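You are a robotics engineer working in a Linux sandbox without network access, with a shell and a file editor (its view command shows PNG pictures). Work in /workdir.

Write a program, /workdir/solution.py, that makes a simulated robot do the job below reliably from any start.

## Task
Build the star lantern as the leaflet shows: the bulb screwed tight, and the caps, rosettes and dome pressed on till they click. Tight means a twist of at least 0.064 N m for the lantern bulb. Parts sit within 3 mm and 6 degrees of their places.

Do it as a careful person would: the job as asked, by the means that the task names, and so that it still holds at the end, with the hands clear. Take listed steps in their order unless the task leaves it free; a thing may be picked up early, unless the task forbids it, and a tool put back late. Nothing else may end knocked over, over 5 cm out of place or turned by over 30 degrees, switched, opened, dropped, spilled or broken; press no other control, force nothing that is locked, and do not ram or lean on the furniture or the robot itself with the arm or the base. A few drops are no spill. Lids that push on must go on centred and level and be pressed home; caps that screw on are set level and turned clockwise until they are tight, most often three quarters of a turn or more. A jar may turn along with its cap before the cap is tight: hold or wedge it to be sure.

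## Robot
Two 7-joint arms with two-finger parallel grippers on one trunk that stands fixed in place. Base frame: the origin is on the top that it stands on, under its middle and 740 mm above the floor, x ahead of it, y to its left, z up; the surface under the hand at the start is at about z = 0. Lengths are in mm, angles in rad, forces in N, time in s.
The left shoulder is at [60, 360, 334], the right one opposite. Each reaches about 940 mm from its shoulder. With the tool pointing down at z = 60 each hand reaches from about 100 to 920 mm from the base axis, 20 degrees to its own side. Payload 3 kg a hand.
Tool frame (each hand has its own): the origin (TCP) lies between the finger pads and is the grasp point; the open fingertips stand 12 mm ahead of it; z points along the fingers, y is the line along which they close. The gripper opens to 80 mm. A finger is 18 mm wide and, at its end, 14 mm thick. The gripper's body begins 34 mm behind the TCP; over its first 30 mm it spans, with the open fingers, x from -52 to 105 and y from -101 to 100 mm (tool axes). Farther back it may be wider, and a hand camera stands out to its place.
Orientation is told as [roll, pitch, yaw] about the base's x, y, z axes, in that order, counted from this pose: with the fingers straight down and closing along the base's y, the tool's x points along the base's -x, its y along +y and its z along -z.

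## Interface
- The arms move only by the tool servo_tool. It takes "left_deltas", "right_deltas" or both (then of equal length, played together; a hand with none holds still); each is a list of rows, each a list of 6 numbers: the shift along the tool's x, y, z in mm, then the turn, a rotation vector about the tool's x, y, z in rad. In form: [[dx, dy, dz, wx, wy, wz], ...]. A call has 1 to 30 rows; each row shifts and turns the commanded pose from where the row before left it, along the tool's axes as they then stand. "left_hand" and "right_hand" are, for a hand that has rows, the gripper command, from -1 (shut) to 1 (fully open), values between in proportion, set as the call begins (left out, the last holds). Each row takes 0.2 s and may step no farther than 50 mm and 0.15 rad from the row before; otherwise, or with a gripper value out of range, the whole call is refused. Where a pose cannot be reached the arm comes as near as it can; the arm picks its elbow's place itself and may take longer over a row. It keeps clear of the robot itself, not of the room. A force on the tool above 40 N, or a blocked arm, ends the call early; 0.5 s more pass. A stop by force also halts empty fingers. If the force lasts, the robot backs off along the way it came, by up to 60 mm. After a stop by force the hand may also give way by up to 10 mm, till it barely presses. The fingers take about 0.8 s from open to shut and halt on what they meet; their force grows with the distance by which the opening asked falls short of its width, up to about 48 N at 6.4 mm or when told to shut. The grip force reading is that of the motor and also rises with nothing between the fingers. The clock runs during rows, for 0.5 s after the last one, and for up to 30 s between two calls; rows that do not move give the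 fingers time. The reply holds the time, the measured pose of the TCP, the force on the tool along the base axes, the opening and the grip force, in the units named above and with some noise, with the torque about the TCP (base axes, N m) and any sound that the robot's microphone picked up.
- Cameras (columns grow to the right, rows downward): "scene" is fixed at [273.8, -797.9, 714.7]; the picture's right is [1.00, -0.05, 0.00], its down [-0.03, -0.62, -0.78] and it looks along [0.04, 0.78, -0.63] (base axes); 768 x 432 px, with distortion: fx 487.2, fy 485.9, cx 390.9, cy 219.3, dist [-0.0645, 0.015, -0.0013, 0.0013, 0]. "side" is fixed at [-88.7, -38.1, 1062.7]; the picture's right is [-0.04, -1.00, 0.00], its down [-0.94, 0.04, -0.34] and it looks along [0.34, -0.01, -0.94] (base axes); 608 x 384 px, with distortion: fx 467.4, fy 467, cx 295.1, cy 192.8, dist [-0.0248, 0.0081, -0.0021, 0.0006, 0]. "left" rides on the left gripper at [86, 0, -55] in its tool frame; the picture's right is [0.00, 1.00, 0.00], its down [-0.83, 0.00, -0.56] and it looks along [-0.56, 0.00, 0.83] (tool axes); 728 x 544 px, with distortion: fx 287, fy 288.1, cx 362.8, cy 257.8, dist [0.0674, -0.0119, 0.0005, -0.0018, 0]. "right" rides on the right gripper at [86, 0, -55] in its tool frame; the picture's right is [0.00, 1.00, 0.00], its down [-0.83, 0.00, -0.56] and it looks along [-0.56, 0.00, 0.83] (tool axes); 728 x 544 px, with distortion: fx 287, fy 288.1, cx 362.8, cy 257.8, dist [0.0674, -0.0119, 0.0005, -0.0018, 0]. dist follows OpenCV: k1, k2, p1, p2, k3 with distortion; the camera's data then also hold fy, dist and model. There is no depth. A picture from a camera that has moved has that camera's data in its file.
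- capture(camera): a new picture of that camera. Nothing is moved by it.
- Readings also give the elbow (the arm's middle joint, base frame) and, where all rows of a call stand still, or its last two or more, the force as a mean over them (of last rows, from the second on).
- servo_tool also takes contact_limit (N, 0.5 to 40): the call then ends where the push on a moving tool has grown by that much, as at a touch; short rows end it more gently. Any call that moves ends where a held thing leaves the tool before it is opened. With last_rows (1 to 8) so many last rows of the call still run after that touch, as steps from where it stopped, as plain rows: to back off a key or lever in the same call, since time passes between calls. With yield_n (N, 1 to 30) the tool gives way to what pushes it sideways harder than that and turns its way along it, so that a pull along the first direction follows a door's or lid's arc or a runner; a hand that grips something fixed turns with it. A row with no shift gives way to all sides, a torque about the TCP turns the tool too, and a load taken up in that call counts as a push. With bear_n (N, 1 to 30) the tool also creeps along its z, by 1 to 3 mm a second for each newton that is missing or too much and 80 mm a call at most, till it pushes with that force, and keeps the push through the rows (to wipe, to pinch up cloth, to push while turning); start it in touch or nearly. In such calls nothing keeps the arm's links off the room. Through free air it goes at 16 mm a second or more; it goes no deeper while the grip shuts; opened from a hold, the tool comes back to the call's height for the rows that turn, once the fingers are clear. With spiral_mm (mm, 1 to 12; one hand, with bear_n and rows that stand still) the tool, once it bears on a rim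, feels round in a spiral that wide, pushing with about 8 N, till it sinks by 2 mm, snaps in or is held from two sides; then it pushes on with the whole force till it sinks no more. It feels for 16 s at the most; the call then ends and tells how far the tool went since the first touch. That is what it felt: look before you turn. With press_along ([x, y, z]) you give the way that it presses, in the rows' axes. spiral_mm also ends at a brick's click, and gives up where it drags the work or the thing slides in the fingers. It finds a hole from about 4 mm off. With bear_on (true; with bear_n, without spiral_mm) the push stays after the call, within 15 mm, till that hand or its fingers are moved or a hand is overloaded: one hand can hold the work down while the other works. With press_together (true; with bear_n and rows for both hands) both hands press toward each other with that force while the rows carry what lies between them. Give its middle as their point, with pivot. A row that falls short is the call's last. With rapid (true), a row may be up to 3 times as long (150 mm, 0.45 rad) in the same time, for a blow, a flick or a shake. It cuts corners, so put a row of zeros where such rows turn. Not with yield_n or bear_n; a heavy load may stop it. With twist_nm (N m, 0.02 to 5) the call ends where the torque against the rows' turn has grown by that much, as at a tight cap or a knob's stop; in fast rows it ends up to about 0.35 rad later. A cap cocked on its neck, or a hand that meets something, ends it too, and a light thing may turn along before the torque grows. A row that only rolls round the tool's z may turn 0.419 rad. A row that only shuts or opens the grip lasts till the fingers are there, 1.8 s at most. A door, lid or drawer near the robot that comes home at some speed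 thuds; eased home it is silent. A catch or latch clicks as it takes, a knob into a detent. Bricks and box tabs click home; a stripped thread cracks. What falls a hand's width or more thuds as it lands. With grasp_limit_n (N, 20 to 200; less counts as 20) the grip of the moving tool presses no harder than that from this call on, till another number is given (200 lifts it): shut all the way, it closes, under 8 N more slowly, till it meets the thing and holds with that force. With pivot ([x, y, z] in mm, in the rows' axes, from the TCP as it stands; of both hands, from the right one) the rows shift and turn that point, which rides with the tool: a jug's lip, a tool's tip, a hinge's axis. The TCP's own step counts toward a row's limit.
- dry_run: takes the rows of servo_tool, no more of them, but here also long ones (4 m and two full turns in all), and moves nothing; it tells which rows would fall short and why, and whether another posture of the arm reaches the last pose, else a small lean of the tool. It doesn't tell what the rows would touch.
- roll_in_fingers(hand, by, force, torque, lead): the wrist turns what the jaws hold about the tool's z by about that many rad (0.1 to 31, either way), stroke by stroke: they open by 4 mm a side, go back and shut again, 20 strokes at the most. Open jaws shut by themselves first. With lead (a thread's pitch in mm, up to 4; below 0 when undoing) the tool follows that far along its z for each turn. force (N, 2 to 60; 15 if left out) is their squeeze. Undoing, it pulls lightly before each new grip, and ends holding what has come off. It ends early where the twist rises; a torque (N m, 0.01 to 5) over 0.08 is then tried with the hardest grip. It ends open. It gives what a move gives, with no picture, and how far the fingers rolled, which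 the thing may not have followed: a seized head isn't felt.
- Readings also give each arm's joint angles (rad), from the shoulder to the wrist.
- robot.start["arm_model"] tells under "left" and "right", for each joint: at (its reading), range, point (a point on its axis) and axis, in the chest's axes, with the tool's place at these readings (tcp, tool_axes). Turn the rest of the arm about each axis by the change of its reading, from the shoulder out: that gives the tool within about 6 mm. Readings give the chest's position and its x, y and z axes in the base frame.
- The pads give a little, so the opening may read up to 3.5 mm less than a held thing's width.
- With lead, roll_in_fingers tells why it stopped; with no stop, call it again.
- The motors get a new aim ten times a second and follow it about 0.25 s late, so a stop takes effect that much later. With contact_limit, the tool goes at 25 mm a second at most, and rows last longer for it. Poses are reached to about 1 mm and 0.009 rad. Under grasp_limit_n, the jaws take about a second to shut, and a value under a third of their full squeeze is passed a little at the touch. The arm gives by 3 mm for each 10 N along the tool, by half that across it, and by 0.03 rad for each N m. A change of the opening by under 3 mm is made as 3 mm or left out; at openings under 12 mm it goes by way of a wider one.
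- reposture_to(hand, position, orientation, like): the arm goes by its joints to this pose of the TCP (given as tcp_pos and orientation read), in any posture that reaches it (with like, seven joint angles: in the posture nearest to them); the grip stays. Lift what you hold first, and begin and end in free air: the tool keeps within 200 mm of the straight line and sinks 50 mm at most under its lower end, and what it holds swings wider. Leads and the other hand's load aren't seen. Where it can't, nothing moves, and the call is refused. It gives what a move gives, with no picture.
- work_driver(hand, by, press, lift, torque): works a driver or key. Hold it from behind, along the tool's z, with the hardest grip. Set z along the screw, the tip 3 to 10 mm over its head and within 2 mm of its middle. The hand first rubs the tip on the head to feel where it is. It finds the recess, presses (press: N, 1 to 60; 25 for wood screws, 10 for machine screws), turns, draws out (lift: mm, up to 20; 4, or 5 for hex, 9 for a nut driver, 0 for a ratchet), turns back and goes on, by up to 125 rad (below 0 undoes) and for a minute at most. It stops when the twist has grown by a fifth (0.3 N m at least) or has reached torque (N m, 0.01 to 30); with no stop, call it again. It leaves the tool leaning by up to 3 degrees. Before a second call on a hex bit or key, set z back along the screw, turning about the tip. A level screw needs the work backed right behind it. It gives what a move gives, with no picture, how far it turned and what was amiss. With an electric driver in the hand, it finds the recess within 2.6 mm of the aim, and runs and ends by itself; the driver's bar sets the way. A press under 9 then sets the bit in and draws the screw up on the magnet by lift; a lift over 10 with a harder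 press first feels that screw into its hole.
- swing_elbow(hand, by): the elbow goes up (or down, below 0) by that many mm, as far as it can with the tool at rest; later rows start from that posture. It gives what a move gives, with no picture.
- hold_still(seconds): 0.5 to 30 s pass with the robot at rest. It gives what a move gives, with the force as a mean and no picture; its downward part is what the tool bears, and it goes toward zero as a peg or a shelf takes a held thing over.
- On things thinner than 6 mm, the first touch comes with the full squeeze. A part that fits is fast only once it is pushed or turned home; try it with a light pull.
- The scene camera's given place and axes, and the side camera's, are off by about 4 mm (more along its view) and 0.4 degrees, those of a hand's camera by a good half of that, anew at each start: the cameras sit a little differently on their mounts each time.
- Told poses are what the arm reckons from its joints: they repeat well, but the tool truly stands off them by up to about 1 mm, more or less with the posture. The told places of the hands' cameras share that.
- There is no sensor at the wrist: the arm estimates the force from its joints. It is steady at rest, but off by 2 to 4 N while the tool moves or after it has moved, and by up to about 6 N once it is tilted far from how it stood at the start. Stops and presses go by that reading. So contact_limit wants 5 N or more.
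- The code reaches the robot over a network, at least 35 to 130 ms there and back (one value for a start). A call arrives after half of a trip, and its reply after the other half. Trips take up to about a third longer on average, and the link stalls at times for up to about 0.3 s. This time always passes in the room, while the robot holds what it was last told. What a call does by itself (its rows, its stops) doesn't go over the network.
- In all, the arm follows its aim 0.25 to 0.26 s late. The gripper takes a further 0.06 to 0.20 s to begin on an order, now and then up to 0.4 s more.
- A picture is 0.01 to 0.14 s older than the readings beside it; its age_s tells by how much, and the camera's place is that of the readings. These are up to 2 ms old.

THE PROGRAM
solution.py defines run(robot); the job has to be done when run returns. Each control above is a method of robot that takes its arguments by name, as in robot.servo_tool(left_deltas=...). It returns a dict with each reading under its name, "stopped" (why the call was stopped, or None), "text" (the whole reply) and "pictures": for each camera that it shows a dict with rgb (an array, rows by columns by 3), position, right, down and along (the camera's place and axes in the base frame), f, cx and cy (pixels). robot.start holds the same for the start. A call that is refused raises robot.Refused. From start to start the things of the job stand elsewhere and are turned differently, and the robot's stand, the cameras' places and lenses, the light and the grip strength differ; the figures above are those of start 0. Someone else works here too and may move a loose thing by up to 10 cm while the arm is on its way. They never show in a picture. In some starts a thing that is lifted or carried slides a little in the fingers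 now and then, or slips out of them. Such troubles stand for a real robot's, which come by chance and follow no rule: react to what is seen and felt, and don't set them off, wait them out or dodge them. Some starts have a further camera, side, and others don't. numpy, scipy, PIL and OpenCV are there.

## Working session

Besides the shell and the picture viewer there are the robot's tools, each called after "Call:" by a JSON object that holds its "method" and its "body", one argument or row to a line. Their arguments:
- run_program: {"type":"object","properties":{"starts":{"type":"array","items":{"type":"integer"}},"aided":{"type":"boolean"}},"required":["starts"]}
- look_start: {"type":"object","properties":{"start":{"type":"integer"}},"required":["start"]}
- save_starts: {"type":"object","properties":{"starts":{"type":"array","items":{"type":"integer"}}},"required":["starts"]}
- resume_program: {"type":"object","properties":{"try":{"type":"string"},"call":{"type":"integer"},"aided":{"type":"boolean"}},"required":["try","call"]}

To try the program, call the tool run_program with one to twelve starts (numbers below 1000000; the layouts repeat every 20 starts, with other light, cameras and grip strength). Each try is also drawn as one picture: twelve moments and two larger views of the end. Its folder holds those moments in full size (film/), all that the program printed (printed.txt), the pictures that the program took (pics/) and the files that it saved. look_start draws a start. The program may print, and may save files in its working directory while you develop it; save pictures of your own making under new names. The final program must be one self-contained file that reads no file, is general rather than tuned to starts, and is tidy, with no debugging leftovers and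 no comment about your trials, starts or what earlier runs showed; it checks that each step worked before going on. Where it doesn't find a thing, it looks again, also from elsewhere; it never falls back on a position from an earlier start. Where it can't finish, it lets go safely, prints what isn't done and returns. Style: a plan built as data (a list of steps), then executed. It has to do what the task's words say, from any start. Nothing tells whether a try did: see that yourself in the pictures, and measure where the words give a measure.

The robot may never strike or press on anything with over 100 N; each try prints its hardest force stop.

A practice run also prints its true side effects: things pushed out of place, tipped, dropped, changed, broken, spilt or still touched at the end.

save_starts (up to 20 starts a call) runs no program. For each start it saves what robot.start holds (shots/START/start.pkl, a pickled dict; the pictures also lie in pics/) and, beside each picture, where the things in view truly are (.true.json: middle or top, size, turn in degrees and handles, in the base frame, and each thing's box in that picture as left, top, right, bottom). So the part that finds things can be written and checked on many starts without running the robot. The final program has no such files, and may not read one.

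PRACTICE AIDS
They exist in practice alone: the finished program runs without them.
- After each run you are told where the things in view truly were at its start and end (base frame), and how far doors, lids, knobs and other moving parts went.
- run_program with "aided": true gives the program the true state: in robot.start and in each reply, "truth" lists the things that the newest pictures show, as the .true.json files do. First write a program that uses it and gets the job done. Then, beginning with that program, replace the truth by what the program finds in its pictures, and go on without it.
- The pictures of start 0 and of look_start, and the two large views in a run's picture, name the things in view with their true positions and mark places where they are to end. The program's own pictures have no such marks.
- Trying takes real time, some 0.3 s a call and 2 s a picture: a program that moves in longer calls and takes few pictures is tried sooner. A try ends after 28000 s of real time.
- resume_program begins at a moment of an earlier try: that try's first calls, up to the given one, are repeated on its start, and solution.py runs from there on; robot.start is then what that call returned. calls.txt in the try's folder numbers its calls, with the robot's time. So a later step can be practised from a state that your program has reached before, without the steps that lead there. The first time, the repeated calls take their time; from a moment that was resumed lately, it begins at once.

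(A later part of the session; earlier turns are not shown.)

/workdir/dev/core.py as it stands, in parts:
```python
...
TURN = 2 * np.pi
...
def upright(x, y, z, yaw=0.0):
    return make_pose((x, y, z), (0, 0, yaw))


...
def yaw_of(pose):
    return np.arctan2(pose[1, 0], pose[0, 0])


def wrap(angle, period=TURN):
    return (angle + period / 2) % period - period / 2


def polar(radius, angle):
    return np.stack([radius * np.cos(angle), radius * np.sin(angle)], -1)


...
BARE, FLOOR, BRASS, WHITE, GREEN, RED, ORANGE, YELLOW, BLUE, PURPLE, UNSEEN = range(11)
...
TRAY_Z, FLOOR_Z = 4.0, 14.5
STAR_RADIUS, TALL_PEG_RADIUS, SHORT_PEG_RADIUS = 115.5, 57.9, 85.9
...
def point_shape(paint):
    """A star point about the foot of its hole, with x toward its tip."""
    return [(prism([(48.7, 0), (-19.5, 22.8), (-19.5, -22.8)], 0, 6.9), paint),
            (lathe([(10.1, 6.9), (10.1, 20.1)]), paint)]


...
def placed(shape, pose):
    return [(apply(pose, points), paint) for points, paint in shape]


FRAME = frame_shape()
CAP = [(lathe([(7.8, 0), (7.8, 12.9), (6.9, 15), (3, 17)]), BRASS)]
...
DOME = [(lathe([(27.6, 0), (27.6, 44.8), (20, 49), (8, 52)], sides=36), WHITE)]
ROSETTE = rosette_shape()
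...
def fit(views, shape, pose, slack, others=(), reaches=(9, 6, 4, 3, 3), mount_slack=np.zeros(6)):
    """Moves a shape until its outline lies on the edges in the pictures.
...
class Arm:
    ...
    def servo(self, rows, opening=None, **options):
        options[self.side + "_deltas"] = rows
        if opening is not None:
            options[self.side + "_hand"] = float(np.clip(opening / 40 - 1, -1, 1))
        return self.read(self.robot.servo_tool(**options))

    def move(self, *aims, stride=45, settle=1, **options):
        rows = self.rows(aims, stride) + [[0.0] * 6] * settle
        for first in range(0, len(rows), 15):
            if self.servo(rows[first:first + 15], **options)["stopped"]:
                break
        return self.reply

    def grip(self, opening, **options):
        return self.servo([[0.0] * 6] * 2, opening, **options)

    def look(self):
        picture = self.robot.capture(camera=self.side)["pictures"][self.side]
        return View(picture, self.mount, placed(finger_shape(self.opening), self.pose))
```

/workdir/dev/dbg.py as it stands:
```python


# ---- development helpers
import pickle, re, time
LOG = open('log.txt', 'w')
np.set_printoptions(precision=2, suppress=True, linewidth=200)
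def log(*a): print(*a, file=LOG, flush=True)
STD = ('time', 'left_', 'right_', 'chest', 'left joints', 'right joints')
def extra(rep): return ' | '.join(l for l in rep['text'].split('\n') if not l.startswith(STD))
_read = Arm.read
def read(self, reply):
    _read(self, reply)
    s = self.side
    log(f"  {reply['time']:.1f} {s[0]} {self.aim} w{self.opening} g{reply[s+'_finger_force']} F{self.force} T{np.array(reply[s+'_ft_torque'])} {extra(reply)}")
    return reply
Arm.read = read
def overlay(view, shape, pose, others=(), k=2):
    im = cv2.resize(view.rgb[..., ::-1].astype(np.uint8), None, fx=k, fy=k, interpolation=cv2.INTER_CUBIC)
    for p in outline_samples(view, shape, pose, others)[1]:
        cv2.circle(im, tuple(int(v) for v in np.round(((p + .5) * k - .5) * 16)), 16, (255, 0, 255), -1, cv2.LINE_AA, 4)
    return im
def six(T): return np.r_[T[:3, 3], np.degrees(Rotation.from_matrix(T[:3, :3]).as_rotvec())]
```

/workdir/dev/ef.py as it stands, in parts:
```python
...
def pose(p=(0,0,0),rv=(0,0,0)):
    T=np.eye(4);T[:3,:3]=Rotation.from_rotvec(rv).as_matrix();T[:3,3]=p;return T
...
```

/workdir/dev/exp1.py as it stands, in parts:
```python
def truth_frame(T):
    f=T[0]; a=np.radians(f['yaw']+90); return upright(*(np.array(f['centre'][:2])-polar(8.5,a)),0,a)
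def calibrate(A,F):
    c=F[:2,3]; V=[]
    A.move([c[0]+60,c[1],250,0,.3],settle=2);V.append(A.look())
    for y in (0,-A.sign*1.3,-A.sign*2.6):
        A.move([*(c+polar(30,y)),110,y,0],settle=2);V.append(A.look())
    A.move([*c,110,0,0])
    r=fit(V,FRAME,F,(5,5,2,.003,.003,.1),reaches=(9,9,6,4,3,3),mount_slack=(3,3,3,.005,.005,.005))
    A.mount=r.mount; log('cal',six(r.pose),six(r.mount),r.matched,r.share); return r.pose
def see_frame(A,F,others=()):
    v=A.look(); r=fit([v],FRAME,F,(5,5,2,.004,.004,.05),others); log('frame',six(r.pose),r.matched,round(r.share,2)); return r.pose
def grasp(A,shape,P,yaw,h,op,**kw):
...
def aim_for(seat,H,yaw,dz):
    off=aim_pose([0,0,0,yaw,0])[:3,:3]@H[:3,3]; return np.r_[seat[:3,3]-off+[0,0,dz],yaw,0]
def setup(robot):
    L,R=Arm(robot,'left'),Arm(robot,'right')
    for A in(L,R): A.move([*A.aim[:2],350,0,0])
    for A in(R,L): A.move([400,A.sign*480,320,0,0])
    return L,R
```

View /workdir/tmp/a.png

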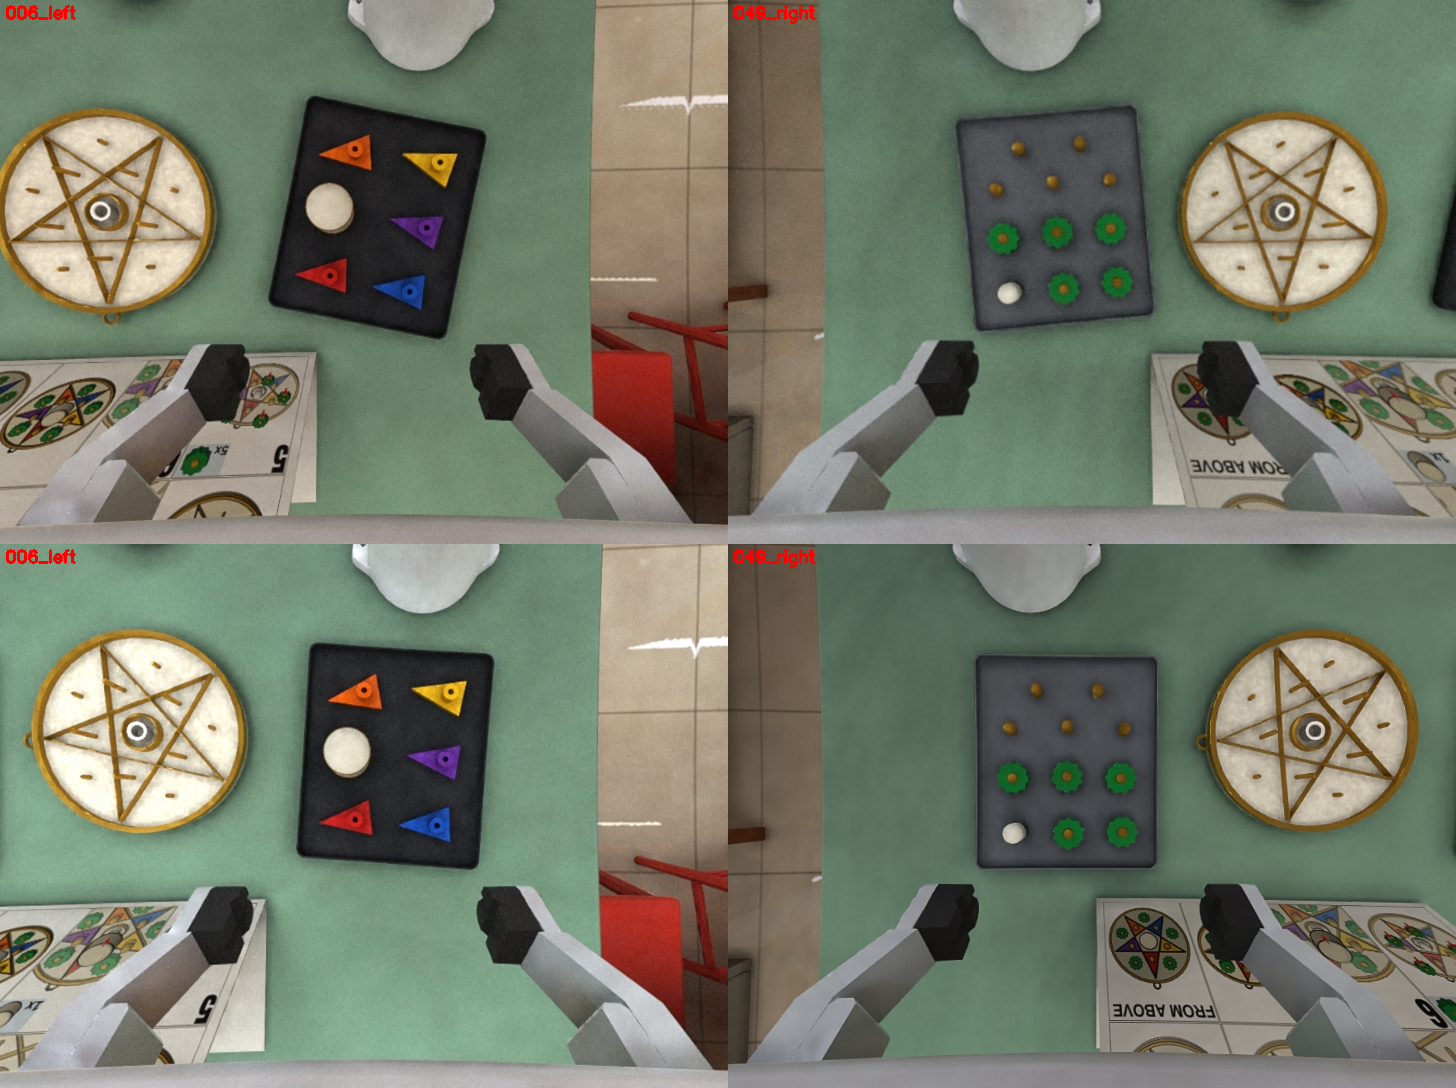

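```bash
cd /workdir && cat > dev/exp2run.py <<'E'

def creep(A,n,dz=.7,fmax=32):
    for k in range(n):
        r=A.servo([[0,0,dz,0,0,0]]+[[0.]*6]*2)
        if r['stopped'] or A.force[2]>fmax or 'click' in r['text']: break
def insert(A,shape,H,F,seat,yaw,others,top):
    A.move([*A.aim[:2],110,A.aim[3],0],[*(F@seat)[:2,3],110,yaw,0],aim_for(F@seat,H,yaw,top+8),settle=2)
    F=see_frame(A,F,others+placed(shape,A.pose@H))
    A.move(aim_for(F@seat,H,yaw,top+2),settle=2); log('at',six(inv(F@seat)@A.pose@H)); A.look()
    A.move(aim_for(F@seat,H,yaw,-2),stride=3,contact_limit=6); log('at',six(inv(F@seat)@A.pose@H)); A.look()
    creep(A,25); log('at',six(inv(F@seat)@A.pose@H)); A.look()
    return F
def leave(A,shape,F,seat,op,others):
    A.grip(op); A.move(A.aim+[0,0,45,0,0],settle=2); v=A.look()
    F=fit([v],FRAME,F,(5,5,2,.004,.004,.05),others+placed(shape,F@seat)).pose
    r=fit([v],shape,F@seat,(1,1,3,.02,.02,.1),others); log('ends',six(inv(F@seat)@r.pose),r.share,'frame',six(F))
    others+=placed(shape,r.pose); A.move([*A.aim[:2],130,A.aim[3],0]); return F
def run(robot):
    T=robot.start['truth']; F=truth_frame(T); L,R=setup(robot); c=lambda i:np.array(T[i]['centre'][:2]); others=[]
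    F=calibrate(L,F)
    L.move([*F[:2,3],150,0,0],[400,250,150,0,0])
    a=np.radians(T[1]['yaw']); P=upright(*(c(1)-polar(14.4,a)),TRAY_Z,a); S=point_shape(RED)
    H=grasp(L,S,P,a+np.pi/2,20.5,36,grasp_limit_n=30)
    seat=upright(TALL_PEG_RADIUS,0,FLOOR_Z)
    yaw=L.aim[3]+wrap(yaw_of(F@seat)-yaw_of(L.pose@H)); 
    if yaw>1: yaw-=TURN
    log('yaw',yaw)
    F=insert(L,S,H,F,seat,yaw,others,29); F=leave(L,S,F,seat,36,others)
    L.move([F[0,3],F[1,3],200,0,0],[400,480,320,0,0])
    F=calibrate(R,F)
    R.move([*F[:2,3],150,0,0],[400,-250,150,0,0])
    i=max(range(6,11),key=lambda i:norm(c(i)-R.base)); log('cap r',norm(c(i)-R.base))
    H=grasp(R,CAP,upright(*c(i),TRAY_Z),0.3,14,32,grasp_limit_n=40)
    seat=upright(TALL_PEG_RADIUS,0,FLOOR_Z+20)
    F=insert(R,CAP,H,F,seat,.5,others,9); F=leave(R,CAP,F,seat,32,others)
    i=max(range(11,16),key=lambda i:norm(c(i)-R.base)); a=np.radians(T[i]['yaw'])
    R.move([*c(i),150,0,0])
    H=grasp(R,ROSETTE,upright(*c(i),TRAY_Z,a),wrap(a,TURN/10),20,54,grasp_limit_n=40)
    seat=upright(*polar(SHORT_PEG_RADIUS,np.pi),FLOOR_Z)
    F=insert(R,ROSETTE,H,F,seat,yaw_of(F)+np.pi/2,others,11); F=leave(R,ROSETTE,F,seat,54,others)
    R.move([F[0,3],F[1,3],200,0,0],[400,-480,320,0,0])
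    b=lambda i:c(i)-polar(14.4,np.radians(T[i]['yaw']))
    d=(b(1)+b(4))/2+polar(20,np.radians(T[1]['yaw']))
    L.move([*d,200,0,0])
    H=grasp(L,DOME,upright(*d,TRAY_Z),0,38,78,grasp_limit_n=20)
    seat=upright(0,0,FLOOR_Z)
    F=insert(L,DOME,H,F,seat,yaw_of(F),others,18); F=leave(L,DOME,F,seat,70,others)
E
cat dev/core.py dev/dbg.py dev/exp1.py dev/exp2run.py > solution.py
```

```text
(no output)
```

Call:
{"method": "run_program", "body": {
  "starts": [1],
  "aided": true
}}

```text
start 1: the program ran to its end; ended at 252 s after 199 calls; force stops 2, the hardest at 40 N; side effects: none; picture: runs/008_start1/film.png
truly, at the start (base frame, mm): lantern frame middle [331.0, -36.0, 22.0], turned -89.0 degrees; red star point middle [403.0, 227.0, 14.0], turned -91.0 degrees; yellow star point middle [253.0, 369.0, 14.0], turned -109.0 degrees; blue star point middle [422.0, 330.0, 14.0], turned -96.0 degrees; orange star point middle [242.0, 260.0, 14.0], turned -87.0 degrees; purple star point middle [337.0, 352.0, 14.0], turned -106.0 degrees; brass cap middle [277.0, -254.0, 13.0], turned -85.0 degrees; brass cap middle [230.0, -294.0, 13.0], turned -85.0 degrees; brass cap middle [281.0, -329.0, 13.0], turned -85.0 degrees; brass cap middle [238.0, -373.0, 13.0], turned -85.0 degrees; brass cap middle [291.0, -404.0, 13.0], turned -85.0 degrees; green rosette middle [411.0, -245.0, 14.0], turned -85.0 degrees; green rosette middle [420.0, -314.0, 14.0], turned -68.0 degrees; green rosette middle [342.0, -253.0, 14.0], turned -51.0 degrees; green rosette middle [346.0, -323.0, 14.0], turned -34.0 degrees; green rosette middle [355.0, -393.0, 14.0], turned -17.0 degrees
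truly, at the end (base frame, mm): lantern frame middle [331.0, -37.0, 22.0], turned -88.0 degrees; red star point middle [394.0, -35.0, 24.0], turned 2.0 degrees; yellow star point middle [253.0, 369.0, 14.0], turned -109.0 degrees; blue star point middle [422.0, 330.0, 14.0], turned -96.0 degrees; orange star point middle [242.0, 260.0, 14.0], turned -87.0 degrees; purple star point middle [337.0, 352.0, 14.0], turned -106.0 degrees; brass cap middle [213.0, -257.0, 13.0], turned -90.0 degrees; brass cap middle [230.0, -294.0, 13.0], turned -85.0 degrees; brass cap middle [281.0, -329.0, 13.0], turned -85.0 degrees; brass cap middle [238.0, -373.0, 13.0], turned -85.0 degrees; brass cap middle [291.0, -404.0, 13.0], turned -85.0 degrees; green rosette middle [236.0, -39.0, 24.0], turned 19.0 degrees; green rosette middle [420.0, -314.0, 14.0], turned -68.0 degrees; green rosette middle [342.0, -253.0, 14.0], turned -51.0 degrees; green rosette middle [346.0, -323.0, 14.0], turned -34.0 degrees; green rosette middle [355.0, -393.0, 14.0], turned -17.0 degrees
```

```bash
cd /workdir && cut -c1-230 runs/008_start1/log.txt | sed -n '20,400p' | grep -v '^$' | awk '{print}' | sed 's/  */ /g' | head -230
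```

```text
 33.6 l [403.4 241.3 25.9 -0.01 0. ] w19.3 g26.3 F[ 0. -0.4 -1.7] T[ 0.14 -0.13 0.16] 
 34.5 l [403.4 241.4 25.9 -0.01 0. ] w19.3 g26.0 F[-0.1 -0.4 -1.7] T[ 0.14 -0.15 0.15] 
expected [ 0.11 -0.39 20.87]
 35.7 l [402.8 241. 65.8 -0.01 0. ] w19.3 g26.4 F[-0.2 1.2 -0.9] T[-0.03 0.09 0.01] 
held [-0.63 -0.02 21.72] [ 0.5 0.52 -90.87] 72 0.88
yaw -4.684354136429164
 39.4 l [393.6 129.8 108.8 -1.88 -0. ] w19.3 g26.3 F[-0.2 0.6 -2. ] T[0.12 0.01 0.22] 
 43.0 l [382.8 11.4 108.3 -3.89 0. ] w19.3 g26.3 F[ 0.2 -0.2 -0.7] T[0.18 0.18 0.14] 
 45.4 l [378.6 -36.3 73. -4.69 -0. ] w19.1 g25.9 F[ 0. 0.6 -0.4] T[-0.06 0.07 -0.03] 
frame [321.86 -37.1 1.27 -0.03 0.04 1.33] 1245 0.88
 46.7 l [379.9 -36.6 68.9 -4.68 -0. ] w19.1 g25.6 F[-0.5 0.2 -0.2] T[-0.09 -0.13 0.06] 
at [ 0.16 -0.25 31.45 0.12 0.49 0.22]
 49.6 l [379.9 -36. 43.1 -4.68 -0. ] w19.1 g26.0 F[0.4 0.1 0.1] T[0.19 0.05 0.16] stopped in row 11 (left hand): the force on the tool changed by as much as was asked; the commanded pose now lies on the row's line, as far
at [0.2 0.41 5.65 0.24 0.49 0.22]
 50.9 l [379.9 -36. 43.1 -4.68 -0. ] w19.1 g25.8 F[ 0.4 0.1 -0.2] T[0.18 0.06 0.15] 
 52.1 l [380. -36. 43. -4.68 -0. ] w19.1 g25.4 F[0.5 0.6 2.3] T[ 0.18 -0.03 0.17] 
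 53.2 l [380. -36. 43. -4.68 0. ] w19.1 g25.1 F[-0.3 1.2 5.3] T[0.11 0.08 0.15] 
 54.4 l [380. -36. 42.9 -4.68 0. ] w19.1 g25.3 F[-0.6 1.3 5.3] T[0.12 0.06 0.2 ] 
 55.5 l [380.1 -35.9 42.8 -4.68 0. ] w19.1 g25.6 F[-1.6 2.2 8.2] T[ 0.13 -0.07 0.17] 
 56.7 l [380.2 -35.9 42.7 -4.68 0. ] w19.1 g25.6 F[-2.1 2.9 10.7] T[0.12 0. 0.21] 
 57.9 l [380.2 -35.9 42.7 -4.68 0. ] w19.1 g25.5 F[-2. 2.7 10.5] T[0.15 0.01 0.21] 
 59.0 l [380.2 -35.9 42.5 -4.68 -0. ] w19.1 g26.0 F[-1.3 4.3 13.2] T[0.19 0.02 0.26] 
 60.2 l [380.2 -36. 42.4 -4.68 -0. ] w19.1 g26.6 F[-1.3 4.3 13.1] T[0.16 0.03 0.24] 
 61.4 l [380.2 -36. 42.3 -4.68 -0. ] w19.3 g26.2 F[-2. 5.2 15.9] T[0.19 0.04 0.25] 
 62.5 l [379.7 -36.2 35.6 -4.68 -0. ] w19.3 g26.2 F[1.3 0.7 0.8] T[0.13 0.19 0.01] 
 63.7 l [379.8 -36.2 35.6 -4.68 -0. ] w19.3 g26.3 F[0.8 0.7 2.6] T[ 0.19 0.24 -0.02] 
 64.9 l [379.8 -36.2 35.5 -4.68 -0. ] w19.3 g26.6 F[0.8 0.8 2.6] T[0.17 0.21 0. ] 
 66.0 l [380. -36.6 35. -4.68 -0. ] w19.3 g26.4 F[0.7 0.5 3.5] T[0.14 0.17 0.05] 
 67.2 l [380.1 -36.7 34.7 -4.68 -0. ] w19.3 g26.3 F[-0.6 2.3 5.8] T[0.05 0.2 0.03] 
 68.4 l [380.1 -36.7 34.7 -4.68 -0. ] w19.3 g26.5 F[-1.3 3.4 8.7] T[0.14 0.18 0.01] 
 69.5 l [380.2 -36.7 34.7 -4.68 -0. ] w19.3 g25.9 F[-0.9 2.8 7.4] T[0.13 0.04 0.08] 
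 70.7 l [380.2 -36.7 34.7 -4.68 0. ] w19.3 g26.5 F[0. 1.6 9.6] T[0.16 0.02 0.09] 
 71.9 l [380.2 -36.7 34.6 -4.69 -0. ] w19.3 g26.6 F[ 0.1 2. 10.1] T[0.09 0.18 0.01] 
 73.0 l [380.2 -36.7 34.6 -4.69 -0. ] w19.3 g26.5 F[-0.6 2.7 12.7] T[0.1 0.17 0.01] 
 74.2 l [380.2 -36.7 34.6 -4.69 0. ] w19.3 g25.7 F[-1.3 3.5 15. ] T[0.17 0.06 0.03] 
 75.3 l [380.2 -36.7 34.6 -4.69 0. ] w19.3 g26.1 F[-2.1 4.4 17.7] T[0.14 0.1 0.05] 
 76.5 l [380.2 -36.7 34.6 -4.69 0. ] w19.3 g26.5 F[-2. 4.4 17.9] T[0.13 0.12 0.06] 
 77.7 l [380.2 -36.8 34.5 -4.69 0. ] w19.3 g25.9 F[-2.6 5.2 20.2] T[0.14 0.15 0.04] 
 78.8 l [380. -37. 34.3 -4.69 0. ] w19.3 g26.3 F[-3.2 6. 22.7] T[0.13 0.13 0.03] 
at [ 0.35 -0.67 -3.15 0.01 0.32 0.1 ]
 80.6 l [379.9 -37.1 34.2 -4.69 0. ] w36.4 g0.1 F[ 0.4 -0.1 0.1] T[0.07 0.05 0.05] 
 81.9 l [379.6 -36.8 70.3 -4.69 -0. ] w36.4 g0.1 F[-0.6 0.3 -1.1] T[0.01 0.16 0.07] 
ends [-1.56 0.57 2.18 0.02 -0.59 -0.43] 0.8316831683168316 frame [321.65 -37.29 1.12 0.02 0.1 1.5 ]
 83.3 l [379.8 -36.3 130. -4.69 -0. ] w36.4 g0.0 F[-0.3 0.7 -0.5] T[ 0.16 -0.04 -0.01] 
 86.8 l [354.9 -36.3 160.6 -2.67 -0.01] w36.4 g0.0 F[ 0.2 0.1 -2.6] T[ 0.03 -0.02 0.13] 
 90.4 l [330. -37.5 190.7 -0.66 -0.01] w36.4 g0.1 F[-0.1 -0.9 -1.8] T[ 0.14 -0.09 -0.02] 
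 94.0 l [385.4 394.6 298.8 0. 0. ] w36.4 g0.0 F[-0.1 0.1 -0.8] T[-0.09 -0.15 0.04] 
 95.1 l [398.9 480.7 319.2 0. -0. ] w36.4 g0.0 F[-0.6 -0.4 -1.6] T[ 0. -0.26 0.03] 
 98.1 r [381.5 -37. 249.7 -0. 0.3] w79.9 g0.1 F[-1.2 -0.9 2.2] T[ 0.13 -0.33 -0.06] 
 100.0 r [352.6 -37.4 109.5 -0. -0. ] w79.9 g0.0 F[-0.7 0.9 0.7] T[ 0. -0.18 0.1 ] 
 103.0 r [329.5 -8.5 110.1 1.3 -0. ] w79.9 g0.0 F[-0.4 -0.3 1.4] T[-0.02 -0.2 0.03] 
 106.1 r [295.6 -21.9 110.6 2.6 0. ] w79.9 g0.0 F[0.1 0.4 0.7] T[-0.05 -0.15 -0.03] 
 109.7 r [315.8 -33.7 110.3 0.65 0. ] w79.9 g0.0 F[-0.6 0.5 0.2] T[-0.05 -0.17 0.05] 
 111.5 r [322.4 -37.4 110.3 -0. 0. ] w79.9 g0.1 F[-0.6 1.6 0.4] T[-0.21 -0.19 0.01] 
cal [321.91 -36.06 -0.65 -0.02 -0.05 1.15] [ 1.18 0.5 -1.19 -0.18 -0.1 -0.2 ] 4979 0.8566758430832759
 113.9 r [ 399.9 -250.5 149.9 0. -0. ] w79.9 g0.1 F[0.7 1. 1. ] T[-0.07 -0.03 -0.03] 
cap r 241.50569351466643
 116.1 r [ 315.2 -242.1 100.2 0.3 -0. ] w31.7 g0.2 F[0.8 1.1 0.6] T[-0.05 -0.05 0.19] 
part [ 276.04 -254.4 4. -0. 0. -0.81] 24 0.86
 117.8 r [ 276.4 -254.9 48.4 0.3 0. ] w31.7 g0.1 F[0.8 0.7 0.9] T[0. 0.01 0.09] 
part [ 276.06 -254.38 3.85 -0. 0. -0.82] 27 0.42
 119.2 r [ 276.1 -253.4 17.8 0.3 0. ] w31.7 g0.1 F[-0.7 -0.7 0.7] T[ 0.08 -0.22 0.07] 
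 120.8 r [ 276.1 -253.6 17.7 0.3 -0. ] w0.7 g0.1 F[-0.7 -0.1 1.4] T[ 0.02 -0.25 0.07] 
 121.8 r [ 276.1 -253.5 17.7 0.3 -0. ] w0.7 g0.1 F[-0.7 -0.1 1.4] T[ 0.02 -0.25 0.07] 
expected [ 0.35 -0.86 13.84]
 123.1 r [ 276.4 -254. 57.4 0.3 -0. ] w0.7 g0.0 F[0.1 0.2 0. ] T[-0.03 -0.2 -0.04] 
held [ 0.35 -0.86 13.84] [-0. 0. -0.82] 0 0.0
 124.6 r [ 277. -253.3 65.9 0.3 0. ] w0.7 g0.1 F[-0.1 0.3 0.8] T[ 0.01 -0.14 0. ] right hand out of reach, approached as far as the arm can: row 1 (row 1: joint 4 at its end (1 is at the shoulder); short by 18.0 mm a
frame [321.88 -36.47 -0.9 -0.09 0.04 1.08] 482 0.77
 126.9 r [379.2 -34.2 58.4 0.5 -0. ] w0.7 g0.1 F[-0.4 0.2 0.7] T[ 0.03 -0.27 -0.01] 
at [-0.49 0.24 11. 0.1 0.08 9.62]
 128.2 r [380. -33.9 55.4 0.5 -0. ] w0.7 g0.0 F[0. 0.1 0.9] T[ 0. -0.2 0.11] stopped in row 3 (right hand): the force on the tool changed by as much as was asked; the commanded pose now lies on the row's line, as far al
at [ 0.4 0.45 8. -0.28 -0.21 9.61]
 129.5 r [380. -33.9 55.4 0.5 -0. ] w0.7 g0.1 F[-0.9 -0.2 3.7] T[-0.01 -0.19 0.1 ] 
 130.6 r [380. -33.9 55.4 0.5 -0. ] w0.7 g0.2 F[-1. -0.3 3.8] T[ 0.01 -0.2 0.1 ] 
 131.8 r [380. -33.9 55.3 0.5 -0. ] w0.7 g0.0 F[-1.8 -0.6 6.7] T[-0.01 -0.19 0.1 ] 
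 133.0 r [380. -33.9 55.3 0.5 -0. ] w0.7 g0.0 F[-2.6 -1.1 9.7] T[-0.02 -0.17 0.11] 
 134.1 r [380. -33.9 55.3 0.5 -0. ] w0.7 g0.1 F[-2.6 -1. 9.7] T[-0.02 -0.18 0.11] 
 135.3 r [380. -33.9 55.3 0.5 -0. ] w0.7 g0.3 F[-3.4 -1.4 12.7] T[-0.04 -0.16 0.1 ] 
 136.5 r [380.1 -33.9 55.3 0.5 -0. ] w0.7 g0.1 F[-4.3 -1.7 15.5] T[-0.05 -0.16 0.11] 
 137.6 r [380.1 -33.9 55.3 0.5 -0. ] w0.7 g0.1 F[-5.1 -2.2 18.6] T[-0.05 -0.14 0.11] 
 138.8 r [380.1 -33.9 55.3 0.5 -0. ] w0.7 g0.6 F[-5.1 -2.2 18.6] T[-0.04 -0.14 0.1 ] 
 139.9 r [380. -33.8 55.3 0.5 -0. ] w0.9 g0.3 F[-5.9 -2.3 21.4] T[-0.08 -0.14 0.1 ] 
 141.1 r [380. -33.8 55.3 0.5 -0. ] w0.9 g0.3 F[-6.7 -2.8 24.5] T[-0.08 -0.12 0.09] 
 142.3 r [380. -33.8 55.3 0.5 -0. ] w0.9 g0.4 F[-6.7 -2.8 24.4] T[-0.07 -0.13 0.1 ] 
 143.4 r [380. -33.8 55.3 0.5 -0. ] w0.9 g0.5 F[-7.5 -3.2 27.4] T[-0.09 -0.12 0.09] 
 144.6 r [380. -33.8 55.2 0.5 -0. ] w0.9 g0.5 F[-8.3 -3.5 30.4] T[-0.09 -0.11 0.09] 
 145.8 r [380. -33.8 55.2 0.5 -0. ] w0.9 g0.9 F[-8.3 -3.5 30.5] T[-0.09 -0.12 0.09] 
 146.9 r [380. -33.8 55.2 0.5 -0. ] w0.9 g0.2 F[-9.2 -4. 33.5] T[-0.08 -0.1 0.08] 
at [ 0.4 0.55 7.8 -0.28 -0.21 9.5 ]
 149.3 r [380. -33.8 55.3 0.5 -0. ] w31.9 g0.0 F[ 0.4 -0.1 0.6] T[ 0.03 -0.15 0.03] 
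 150.6 r [379.9 -34.3 88.6 0.5 -0. ] w31.9 g0.0 F[0.2 1. 1.2] T[-0.13 -0.06 0.05] 
ends [-0.05 0.02 -0.32 -0. -0.01 0. ] 0.09090909090909091 frame [322.04 -36.28 -0.6 -0.03 0.01 1.19]
 151.8 r [380.1 -34.1 130.3 0.5 -0. ] w31.9 g0.1 F[0.2 0.8 0.2] T[-0.01 -0.21 0.03] 
 153.5 r [ 410.5 -245.2 149.6 0. 0. ] w31.9 g0.1 F[0.4 0.3 0.5] T[ 0.06 -0.09 -0.04] 
 154.9 r [ 450.5 -253.6 99.3 -0.23 0. ] w53.8 g0.1 F[0.3 0.1 0.3] T[ 0.01 -0.2 0.18] 
part [ 410.77 -244.84 4. -0. 0. -84.72] 83 0.84
 156.3 r [ 411. -245.5 54.4 -0.23 -0.01] w53.8 g0.1 F[ 0.3 0.5 -0.1] T[ 0.07 -0.21 0.04] 
part [ 411.18 -245.04 3.04 -0. 0. -84.59] 169 0.84
 157.8 r [ 410.6 -244.3 22.4 -0.23 0. ] w53.8 g0.1 F[-0.3 0.9 0.9] T[-0.04 -0.1 0.02] 
 159.2 r [ 410.5 -244.2 22.3 -0.23 0. ] w39.1 g39.9 F[-0.3 0.9 0.9] T[-0.03 -0.11 0.03] 
 160.1 r [ 410.5 -244.2 22.3 -0.23 0. ] w39.1 g39.8 F[-0.3 1. 1. ] T[-0.05 -0.09 0.02] 
expected [-0.92 -0.74 19.26]
 161.3 r [ 410.5 -244.4 63. -0.23 0. ] w39.1 g40.2 F[-0.7 -0.2 0.4] T[ 0.09 -0.18 -0.05] 
held [-1.98 0.01 19.75] [ -0.09 0.5 -84.87] 84 0.97
 165.0 r [249.4 -51.3 108.8 1.46 0.01] w39.1 g39.6 F[0. 0.7 0.8] T[-0.03 -0.11 0.03] 
 166.6 r [237.5 -39.2 51. 1.58 0.01] w39.1 g39.5 F[-0.1 0.3 0.6] T[ 0.06 -0.26 -0.04] 
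frame [321.53 -35.95 -0.6 -0.1 -0.11 1.13] 888 0.8
 167.9 r [235.2 -39.3 46.6 1.59 0.01] w39.1 g39.5 F[-0.4 0.8 -0.4] T[ 0. -0.19 0.13] 
at [-0.45 0.14 13.1 -0.5 0.11 18.22]
 170.0 r [235.8 -39.9 32.6 1.59 -0. ] w39.1 g40.4 F[-0.4 0.2 -1.9] T[-0.11 -0.12 0.09] heard: snap | stopped in row 7 (right hand): the force on the tool changed by as much as was asked; the commanded pose now lies on t
at [ 0.11 -0.23 -0.88 0.13 0.01 18.28]
 171.2 r [235.8 -39.8 32.6 1.59 -0. ] w39.1 g39.7 F[-1. -0.2 -2.4] T[-0.12 -0.12 0.07] 
 172.4 r [235.8 -39.8 32.6 1.59 -0. ] w39.1 g39.4 F[-0.1 0.9 0.4] T[-0.1 -0.12 0.08] 
 173.6 r [235.8 -39.8 32.6 1.6 -0.01] w39.1 g39.9 F[-0.6 0.6 4.1] T[-0.09 -0.09 0.1 ] 
 174.7 r [235.8 -39.8 32.6 1.59 -0.01] w39.1 g40.1 F[-1.2 0. 7.3] T[-0.1 -0.1 0.1] 
 175.9 r [235.8 -39.8 32.6 1.59 -0.01] w39.1 g39.1 F[-1.2 0.2 7.2] T[-0.09 -0.11 0.1 ] 
 177.1 r [235.8 -39.8 32.6 1.59 -0.01] w39.1 g39.7 F[-2. -0.4 10.8] T[-0.11 -0.1 0.1 ] 
 178.2 r [235.8 -39.8 32.6 1.59 -0.01] w39.1 g39.1 F[-2.6 -0.9 14.2] T[-0.11 -0.1 0.1 ] 
 179.4 r [235.8 -39.8 32.6 1.59 -0.01] w39.1 g39.0 F[-3.4 -1.3 17.8] T[-0.12 -0.09 0.12] 
 180.6 r [235.8 -39.8 32.6 1.59 -0.01] w39.1 g39.3 F[-3.3 -1.3 17.9] T[-0.13 -0.11 0.1 ] 
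 181.7 r [235.8 -39.7 32.6 1.59 -0.01] w39.1 g39.5 F[-3.9 -1.7 21.4] T[-0.11 -0.07 0.12] 
 182.9 r [235.8 -39.7 32.5 1.59 -0.01] w39.1 g39.8 F[-4.5 -2.1 24.7] T[-0.12 -0.09 0.11] 
 184.1 r [235.8 -39.7 32.5 1.59 -0.01] w39.1 g39.1 F[-4.4 -2.1 24.4] T[-0.12 -0.1 0.11] 
 185.2 r [235.8 -39.7 32.5 1.59 -0.01] w39.1 g39.2 F[-5.1 -2.6 28.3] T[-0.12 -0.09 0.11] 
 186.4 r [235.8 -39.7 32.4 1.59 -0.01] w39.1 g38.7 F[-5.7 -3. 31.7] T[-0.09 -0.07 0.13] 
 187.5 r [235.8 -39.7 32.4 1.59 -0.01] w39.1 g39.2 F[-5.8 -3.2 32. ] T[-0.09 -0.05 0.14] 
 188.5 r [235.5 -39.6 32.2 1.59 -0. ] w38.9 g39.0 F[-0.4 1.1 -0.6] T[-0.04 -0.19 -0.06] stops so far: 1, the hardest at 40 N | stopped in row 3 (right hand): the force on the tool passed its limit at 40 N (the readings a
at [-0.19 0.06 -1.28 0.07 0.02 18.28]
 189.5 r [234.6 -39.3 32.9 1.59 -0. ] w48.8 g0.9 F[4.6 1.9 1.5] T[-0.05 -0.14 0.01] stops so far: 2, the hardest at 40 N | stopped in row 1 (right hand): the force on the tool passed its limit at 40 N (the readings are f
 190.9 r [233.8 -39.7 77.6 1.6 -0.01] w42.8 g0.0 F[0.6 1.4 1.3] T[ 0.09 -0.11 -0.04] stops so far: 2, the hardest at 40 N
ends [ 0.14 0.69 -1.33 -0.58 -0.21 16.65] 0.8947368421052632 frame [321.8 -37.04 -0.23 -0.08 -0.18 1.62]
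 192.2 r [234.2 -39.5 129.8 1.59 -0. ] w42.8 g0.0 F[ 0.1 -0.8 0. ] T[ 0.04 -0.15 0.07] stops so far: 2, the hardest at 40 N
 195.8 r [ 342.5 -157.7 233. -0. -0. ] w42.8 g0.0 F[-0.3 0.1 0.3] T[ 0.06 -0.07 -0.02] stops so far: 2, the hardest at 40 N
 198.1 r [ 399.2 -479.8 321.1 0. -0. ] w42.8 g0.1 F[ 0.1 0.4 -0.1] T[-0.1 0.03 -0.02] stops so far: 2, the hardest at 40 N
 200.3 l [321.8 237.4 199.7 0. -0. ] w36.4 g0.0 F[-0.9 0.7 -1.1] T[-0.1 -0.03 -0.03] stops so far: 2, the hardest at 40 N
 201.8 l [361.4 238.7 100.5 0. 0. ] w77.9 g0.1 F[ 0.7 -0.1 -1.1] T[-0.06 0.09 0.16] stops so far: 2, the hardest at 40 N
part [317.69 242.47 4. 0. 0. 5.66] 54 0.47
 206.0 l [317.7 242. 72.1 -0. 0. ] w77.9 g0.1 F[ 0.1 1. -0.4] T[ 0.08 -0.02 0.17] stops so far: 2, the hardest at 40 N
part [316.84 242.3 7.57 0. -0. 1.69] 180 0.75
 207.3 l [317. 242.5 45.3 -0. 0. ] w77.9 g0.1 F[ 0.1 0.9 -0.9] T[ 0. -0.04 0.02] stops so far: 2, the hardest at 40 N
 209.7 l [316.8 242.6 45.1 -0.01 -0. ] w54.7 g18.3 F[ 0.4 0.9 -1.1] T[ 0.03 -0.04 -0.04] stops so far: 2, the hardest at 40 N
 210.6 l [316.8 242.5 45.1 -0.01 -0. ] w54.7 g18.1 F[ 0.3 0.9 -1.1] T[ 0.05 -0.04 -0.03] stops so far: 2, the hardest at 40 N
expected [ 0.07 -0.09 37.53]
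 211.8 l [317.3 241.9 85.4 -0.01 0. ] w54.7 g18.1 F[ 0.7 0.5 -1.5] T[ 0.03 0.08 -0.01] stops so far: 2, the hardest at 40 N
held [ 0.79 -0.38 36.44] [-0.09 0.38 3.63] 76 0.7
 214.7 l [322.9 -36.4 76.3 0.03 -0. ] w54.7 g18.1 F[ 0.5 -0.4 0.3] T[0.09 0.1 0.02] stops so far: 2, the hardest at 40 N
frame [321.54 -37.96 1.01 0.03 -0.01 1.89] 1237 0.88
 216.0 l [322.5 -37.7 71.8 0.03 -0. ] w54.7 g18.7 F[ 0.3 -0.1 0.5] T[-0.01 0.1 0.16] stops so far: 2, the hardest at 40 N
at [ 0.25 -0.05 19.85 -0.07 0.16 3.81]
 218.2 l [321.9 -37.6 57.4 0.03 0. ] w54.7 g18.3 F[-0.7 1. 1. ] T[0.05 0. 0.2 ] stops so far: 2, the hardest at 40 N | stopped in row 8 (left hand): the force on the tool changed by as much as was asked; the command
at [-0.49 -0.09 5.46 -0.29 0.39 3.75]
 219.4 l [322.2 -37.9 57.2 0.03 0. ] w54.7 g17.7 F[-4.3 2. 4.1] T[-0.03 0.06 0.22] stops so far: 2, the hardest at 40 N
 220.6 l [322.2 -37.9 57.2 0.03 0. ] w54.7 g18.3 F[-4.4 2.1 3.9] T[-0.03 0.06 0.2 ] stops so far: 2, the hardest at 40 N
 221.8 l [322.1 -37.7 57. 0.03 -0. ] w54.7 g18.5 F[-4.1 1.2 6.2] T[-0.06 0.01 0.19] stops so far: 2, the hardest at 40 N
 222.9 l [322.1 -37.7 56.4 0.03 -0. ] w54.7 g18.0 F[-3.8 0.7 7. ] T[-0.14 0.03 0.13] stops so far: 2, the hardest at 40 N
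 224.1 l [322. -37.9 56.3 0.03 -0. ] w54.7 g17.7 F[-3.3 1.5 8.9] T[ 0. -0.08 0.15] stops so far: 2, the hardest at 40 N
 225.2 l [322.2 -37.8 56.3 0.03 0. ] w54.7 g18.0 F[-4.7 1.1 9.7] T[-0.01 -0.03 0.14] stops so far: 2, the hardest at 40 N
 226.4 l [322. -38. 56.1 0.03 -0. ] w54.7 g18.2 F[-4.2 2.2 11.8] T[ 0.08 -0.06 0.1 ] stops so far: 2, the hardest at 40 N
 227.6 l [322.1 -37.9 56.2 0.03 -0. ] w54.7 g18.2 F[-5.7 1.6 12.6] T[ 0.07 -0.06 0.08] stops so far: 2, the hardest at 40 N
 228.7 l [322.1 -37.9 56.2 0.03 -0. ] w54.7 g18.2 F[-6.8 2. 15.3] T[ 0.07 -0.06 0.09] stops so far: 2, the hardest at 40 N
 229.9 l [322.1 -37.9 56.1 0.03 -0. ] w54.7 g18.1 F[-7.6 2.5 18. ] T[ 0.06 -0.07 0.09] stops so far: 2, the hardest at 40 N
 231.1 l [322. -37.9 55.7 0.03 -0. ] w54.7 g18.3 F[-7.8 2.9 20.5] T[ 0.08 -0.02 0.09] stops so far: 2, the hardest at 40 N
 232.2 l [322. -37.9 55.7 0.03 -0. ] w54.7 g18.1 F[-7.9 2.9 20.4] T[ 0.09 -0.04 0.08] stops so far: 2, the hardest at 40 N
 233.4 l [322.6 -38.1 53.5 0.03 -0. ] w54.7 g18.0 F[-3.9 2.5 16.7] T[ 0.06 -0.03 0.16] stops so far: 2, the hardest at 40 N
 234.6 l [322.6 -38.2 53.3 0.03 -0. ] w54.7 g18.1 F[-4.3 3.3 18.8] T[0.02 0.01 0.16] stops so far: 2, the hardest at 40 N
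 235.7 l [322.6 -38.2 53.3 0.03 -0. ] w54.7 g18.2 F[-4.3 3.3 18.7] T[ 0.01 -0.02 0.14] stops so far: 2, the hardest at 40 N
 236.9 l [322.6 -38.2 53. 0.03 -0. ] w54.7 g18.3 F[-4.8 3.8 21.4] T[ 0.05 -0.03 0.18] stops so far: 2, the hardest at 40 N
 238.0 l [322.4 -38. 52.8 0.03 -0. ] w54.7 g18.7 F[-5.1 3.9 22. ] T[ 0.06 -0.03 0.18] stops so far: 2, the hardest at 40 N
 239.2 l [322.6 -38. 49.5 0.03 -0. ] w54.9 g18.5 F[-1.9 2.7 14.9] T[ 0.09 -0.02 0.17] stops so far: 2, the hardest at 40 N
 240.4 l [322.7 -38. 49.5 0.03 -0. ] w54.9 g18.8 F[-2.2 3.1 15.9] T[0.1 0.01 0.13] stops so far: 2, the hardest at 40 N
 241.5 l [322.7 -38. 49.4 0.03 0. ] w54.9 g19.2 F[-2.8 3.6 18.7] T[0.09 0.02 0.16] stops so far: 2, the hardest at 40 N
 242.7 l [322.8 -38.1 49.3 0.03 0. ] w54.9 g19.2 F[-3.4 4.2 21.3] T[0.14 0.07 0.13] stops so far: 2, the hardest at 40 N
 243.8 l [322.8 -38.1 49.3 0.03 0. ] w54.9 g19.4 F[-3.3 4.1 21.5] T[0.14 0.09 0.15] stops so far: 2, the hardest at 40 N
 245.0 l [322.6 -37.9 46.5 0.03 0. ] w54.9 g18.8 F[-3.1 3.7 15.3] T[ 0.05 -0.03 0.16] heard: snap | stops so far: 2, the hardest at 40 N
 246.2 l [322.6 -37.9 46.5 0.03 0. ] w54.9 g19.2 F[-3.8 4.1 18.5] T[ 0.1 -0.01 0.15] stops so far: 2, the hardest at 40 N
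 247.3 l [322.7 -37.9 46.5 0.03 0. ] w54.9 g19.0 F[-4.6 4.7 21.3] T[0.07 0.01 0.15] stops so far: 2, the hardest at 40 N
at [ 0.37 -0.42 -5.44 -0.29 0.28 3.75]
 249.4 l [322.5 -37.8 46.4 0.03 -0. ] w69.8 g0.1 F[0.9 0.1 0.4] T[-0.02 0.01 0.17] stops so far: 2, the hardest at 40 N
 250.8 l [322.3 -37.3 84.4 0.03 0. ] w69.8 g0.1 F[-0.9 1.6 -0.1] T[ 0.03 -0.29 -0.06] stops so far: 2, the hardest at 40 N
ends [-0.25 0.11 -0.9 0.05 0.2 1.85] 0.5648148148148148 frame [321.48 -37.81 0.89 0. 0.02 1.89]
 252.1 l [322.3 -37.1 130. 0.03 -0. ] w69.8 g0.1 F[ 0.3 0.6 -1.9] T[0.01 0.16 0.02] stops so far: 2, the hardest at 40 N
```

View /workdir/runs/008_start1/film.png

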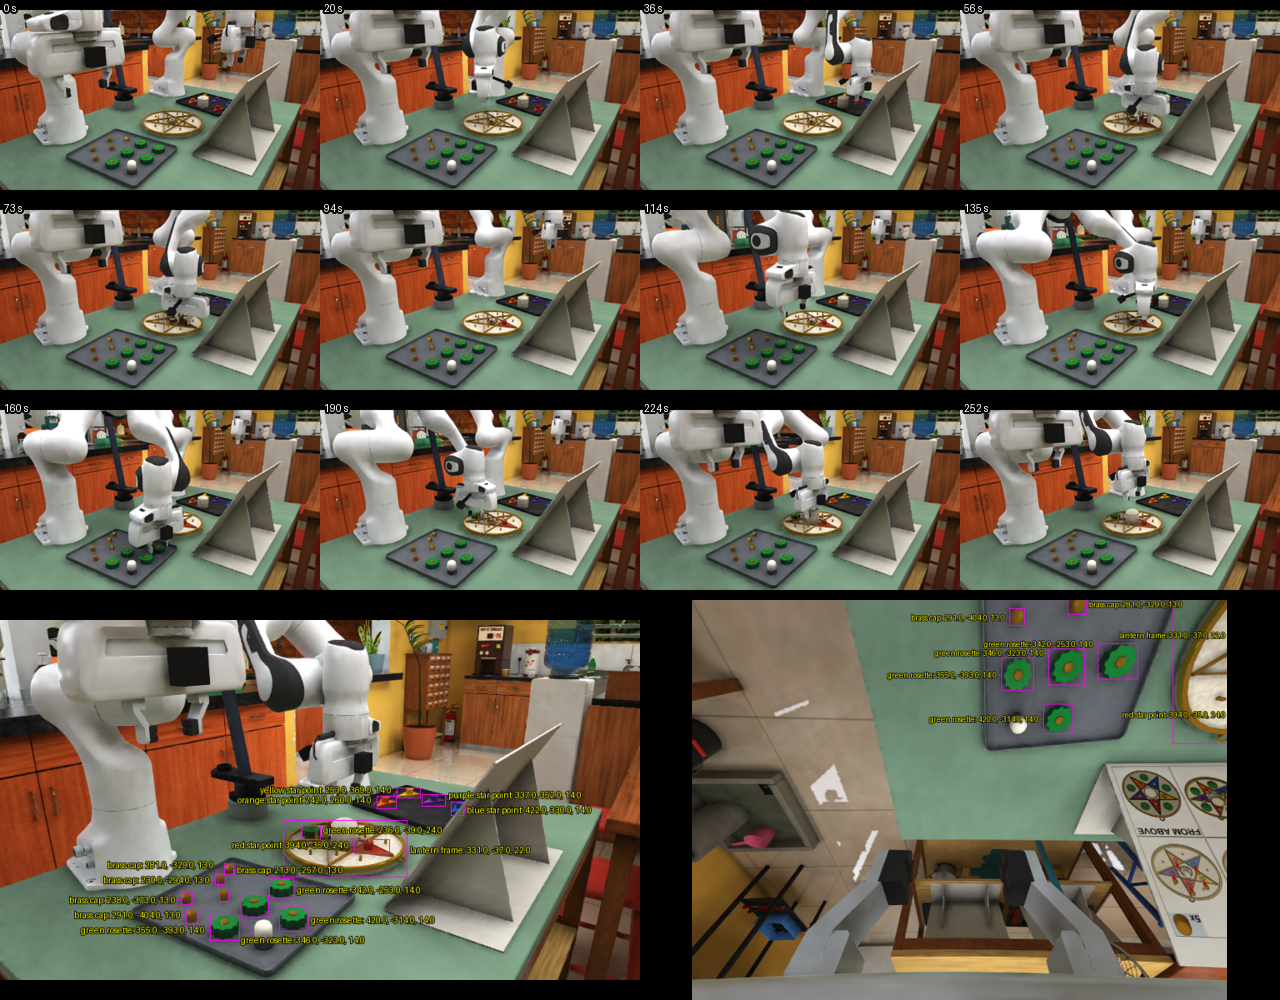

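```bash
cd /workdir && grep -h "stopped in row\|out of reach" runs/008_start1/log.txt | sed 's/.*\] //' | sort -u | cut -c1-700; ls runs/008_start1/pics/*.png | xargs -n1 basename | tr '\n' ' '
```

```text
heard: snap | stopped in row 7 (right hand): the force on the tool changed by as much as was asked; the commanded pose now lies on the row's line, as far along as the tool got
right hand out of reach, approached as far as the arm can: row 1 (row 1: joint 4 at its end (1 is at the shoulder); short by 18.0 mm and 0.0 rad)
stopped in row 11 (left hand): the force on the tool changed by as much as was asked; the commanded pose now lies on the row's line, as far along as the tool got
stopped in row 3 (right hand): the force on the tool changed by as much as was asked; the commanded pose now lies on the row's line, as far along as the tool got
stops so far: 1, the hardest at 40 N | stopped in row 3 (right hand): the force on the tool passed its limit at 40 N (the readings are from after the stop); the commanded pose is now the measured one
stops so far: 2, the hardest at 40 N | stopped in row 1 (right hand): the force on the tool passed its limit at 40 N (the readings are from after the stop); the commanded pose is now the measured one
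stops so far: 2, the hardest at 40 N | stopped in row 8 (left hand): the force on the tool changed by as much as was asked; the commanded pose now lies on the row's line, as far along as the tool got
000_left.png 000_right.png 000_scene.png 000_side.png 007_left.png 010_left.png 012_left.png 015_left.png 021_left.png 024_left.png 030_left.png 035_left.png 037_left.png 040_left.png 071_left.png 074_left.png 083_right.png 086_right.png 088_right.png 091_right.png 097_right.png 099_right.png 105_right.png 107_right.png 109_right.png 112_right.png 131_right.png 134_right.png 139_right.png 141_right.png 147_right.png 150_right.png 152_right.png 155_right.png 173_right.png 177_right.png 184_left.png 186_left.png 192_left.png 194_left.png 196_left.png 198_left.png 226_left.png 230_left.png 
```

```bash
cd /workdir && P=runs/008_start1/pics; python3 - <<'E'
import cv2,numpy as np
P='runs/008_start1/pics/'
ims=[]
for n in ['030_left','037_left','040_left','071_left','074_left','097_right','099_right','147_right','177_right','186_left','194_left','230_left']:
    im=cv2.imread(P+n+'.png')[90:450,183:543]
    im=cv2.resize(im,None,fx=1.1,fy=1.1,interpolation=cv2.INTER_CUBIC); cv2.putText(im,n,(5,18),0,.55,(0,0,255),2); ims.append(im)
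cv2.imwrite('tmp/a.png',np.vstack([np.hstack(ims[i:i+4]) for i in (0,4,8)]))
E
```

```text
(no output)
```

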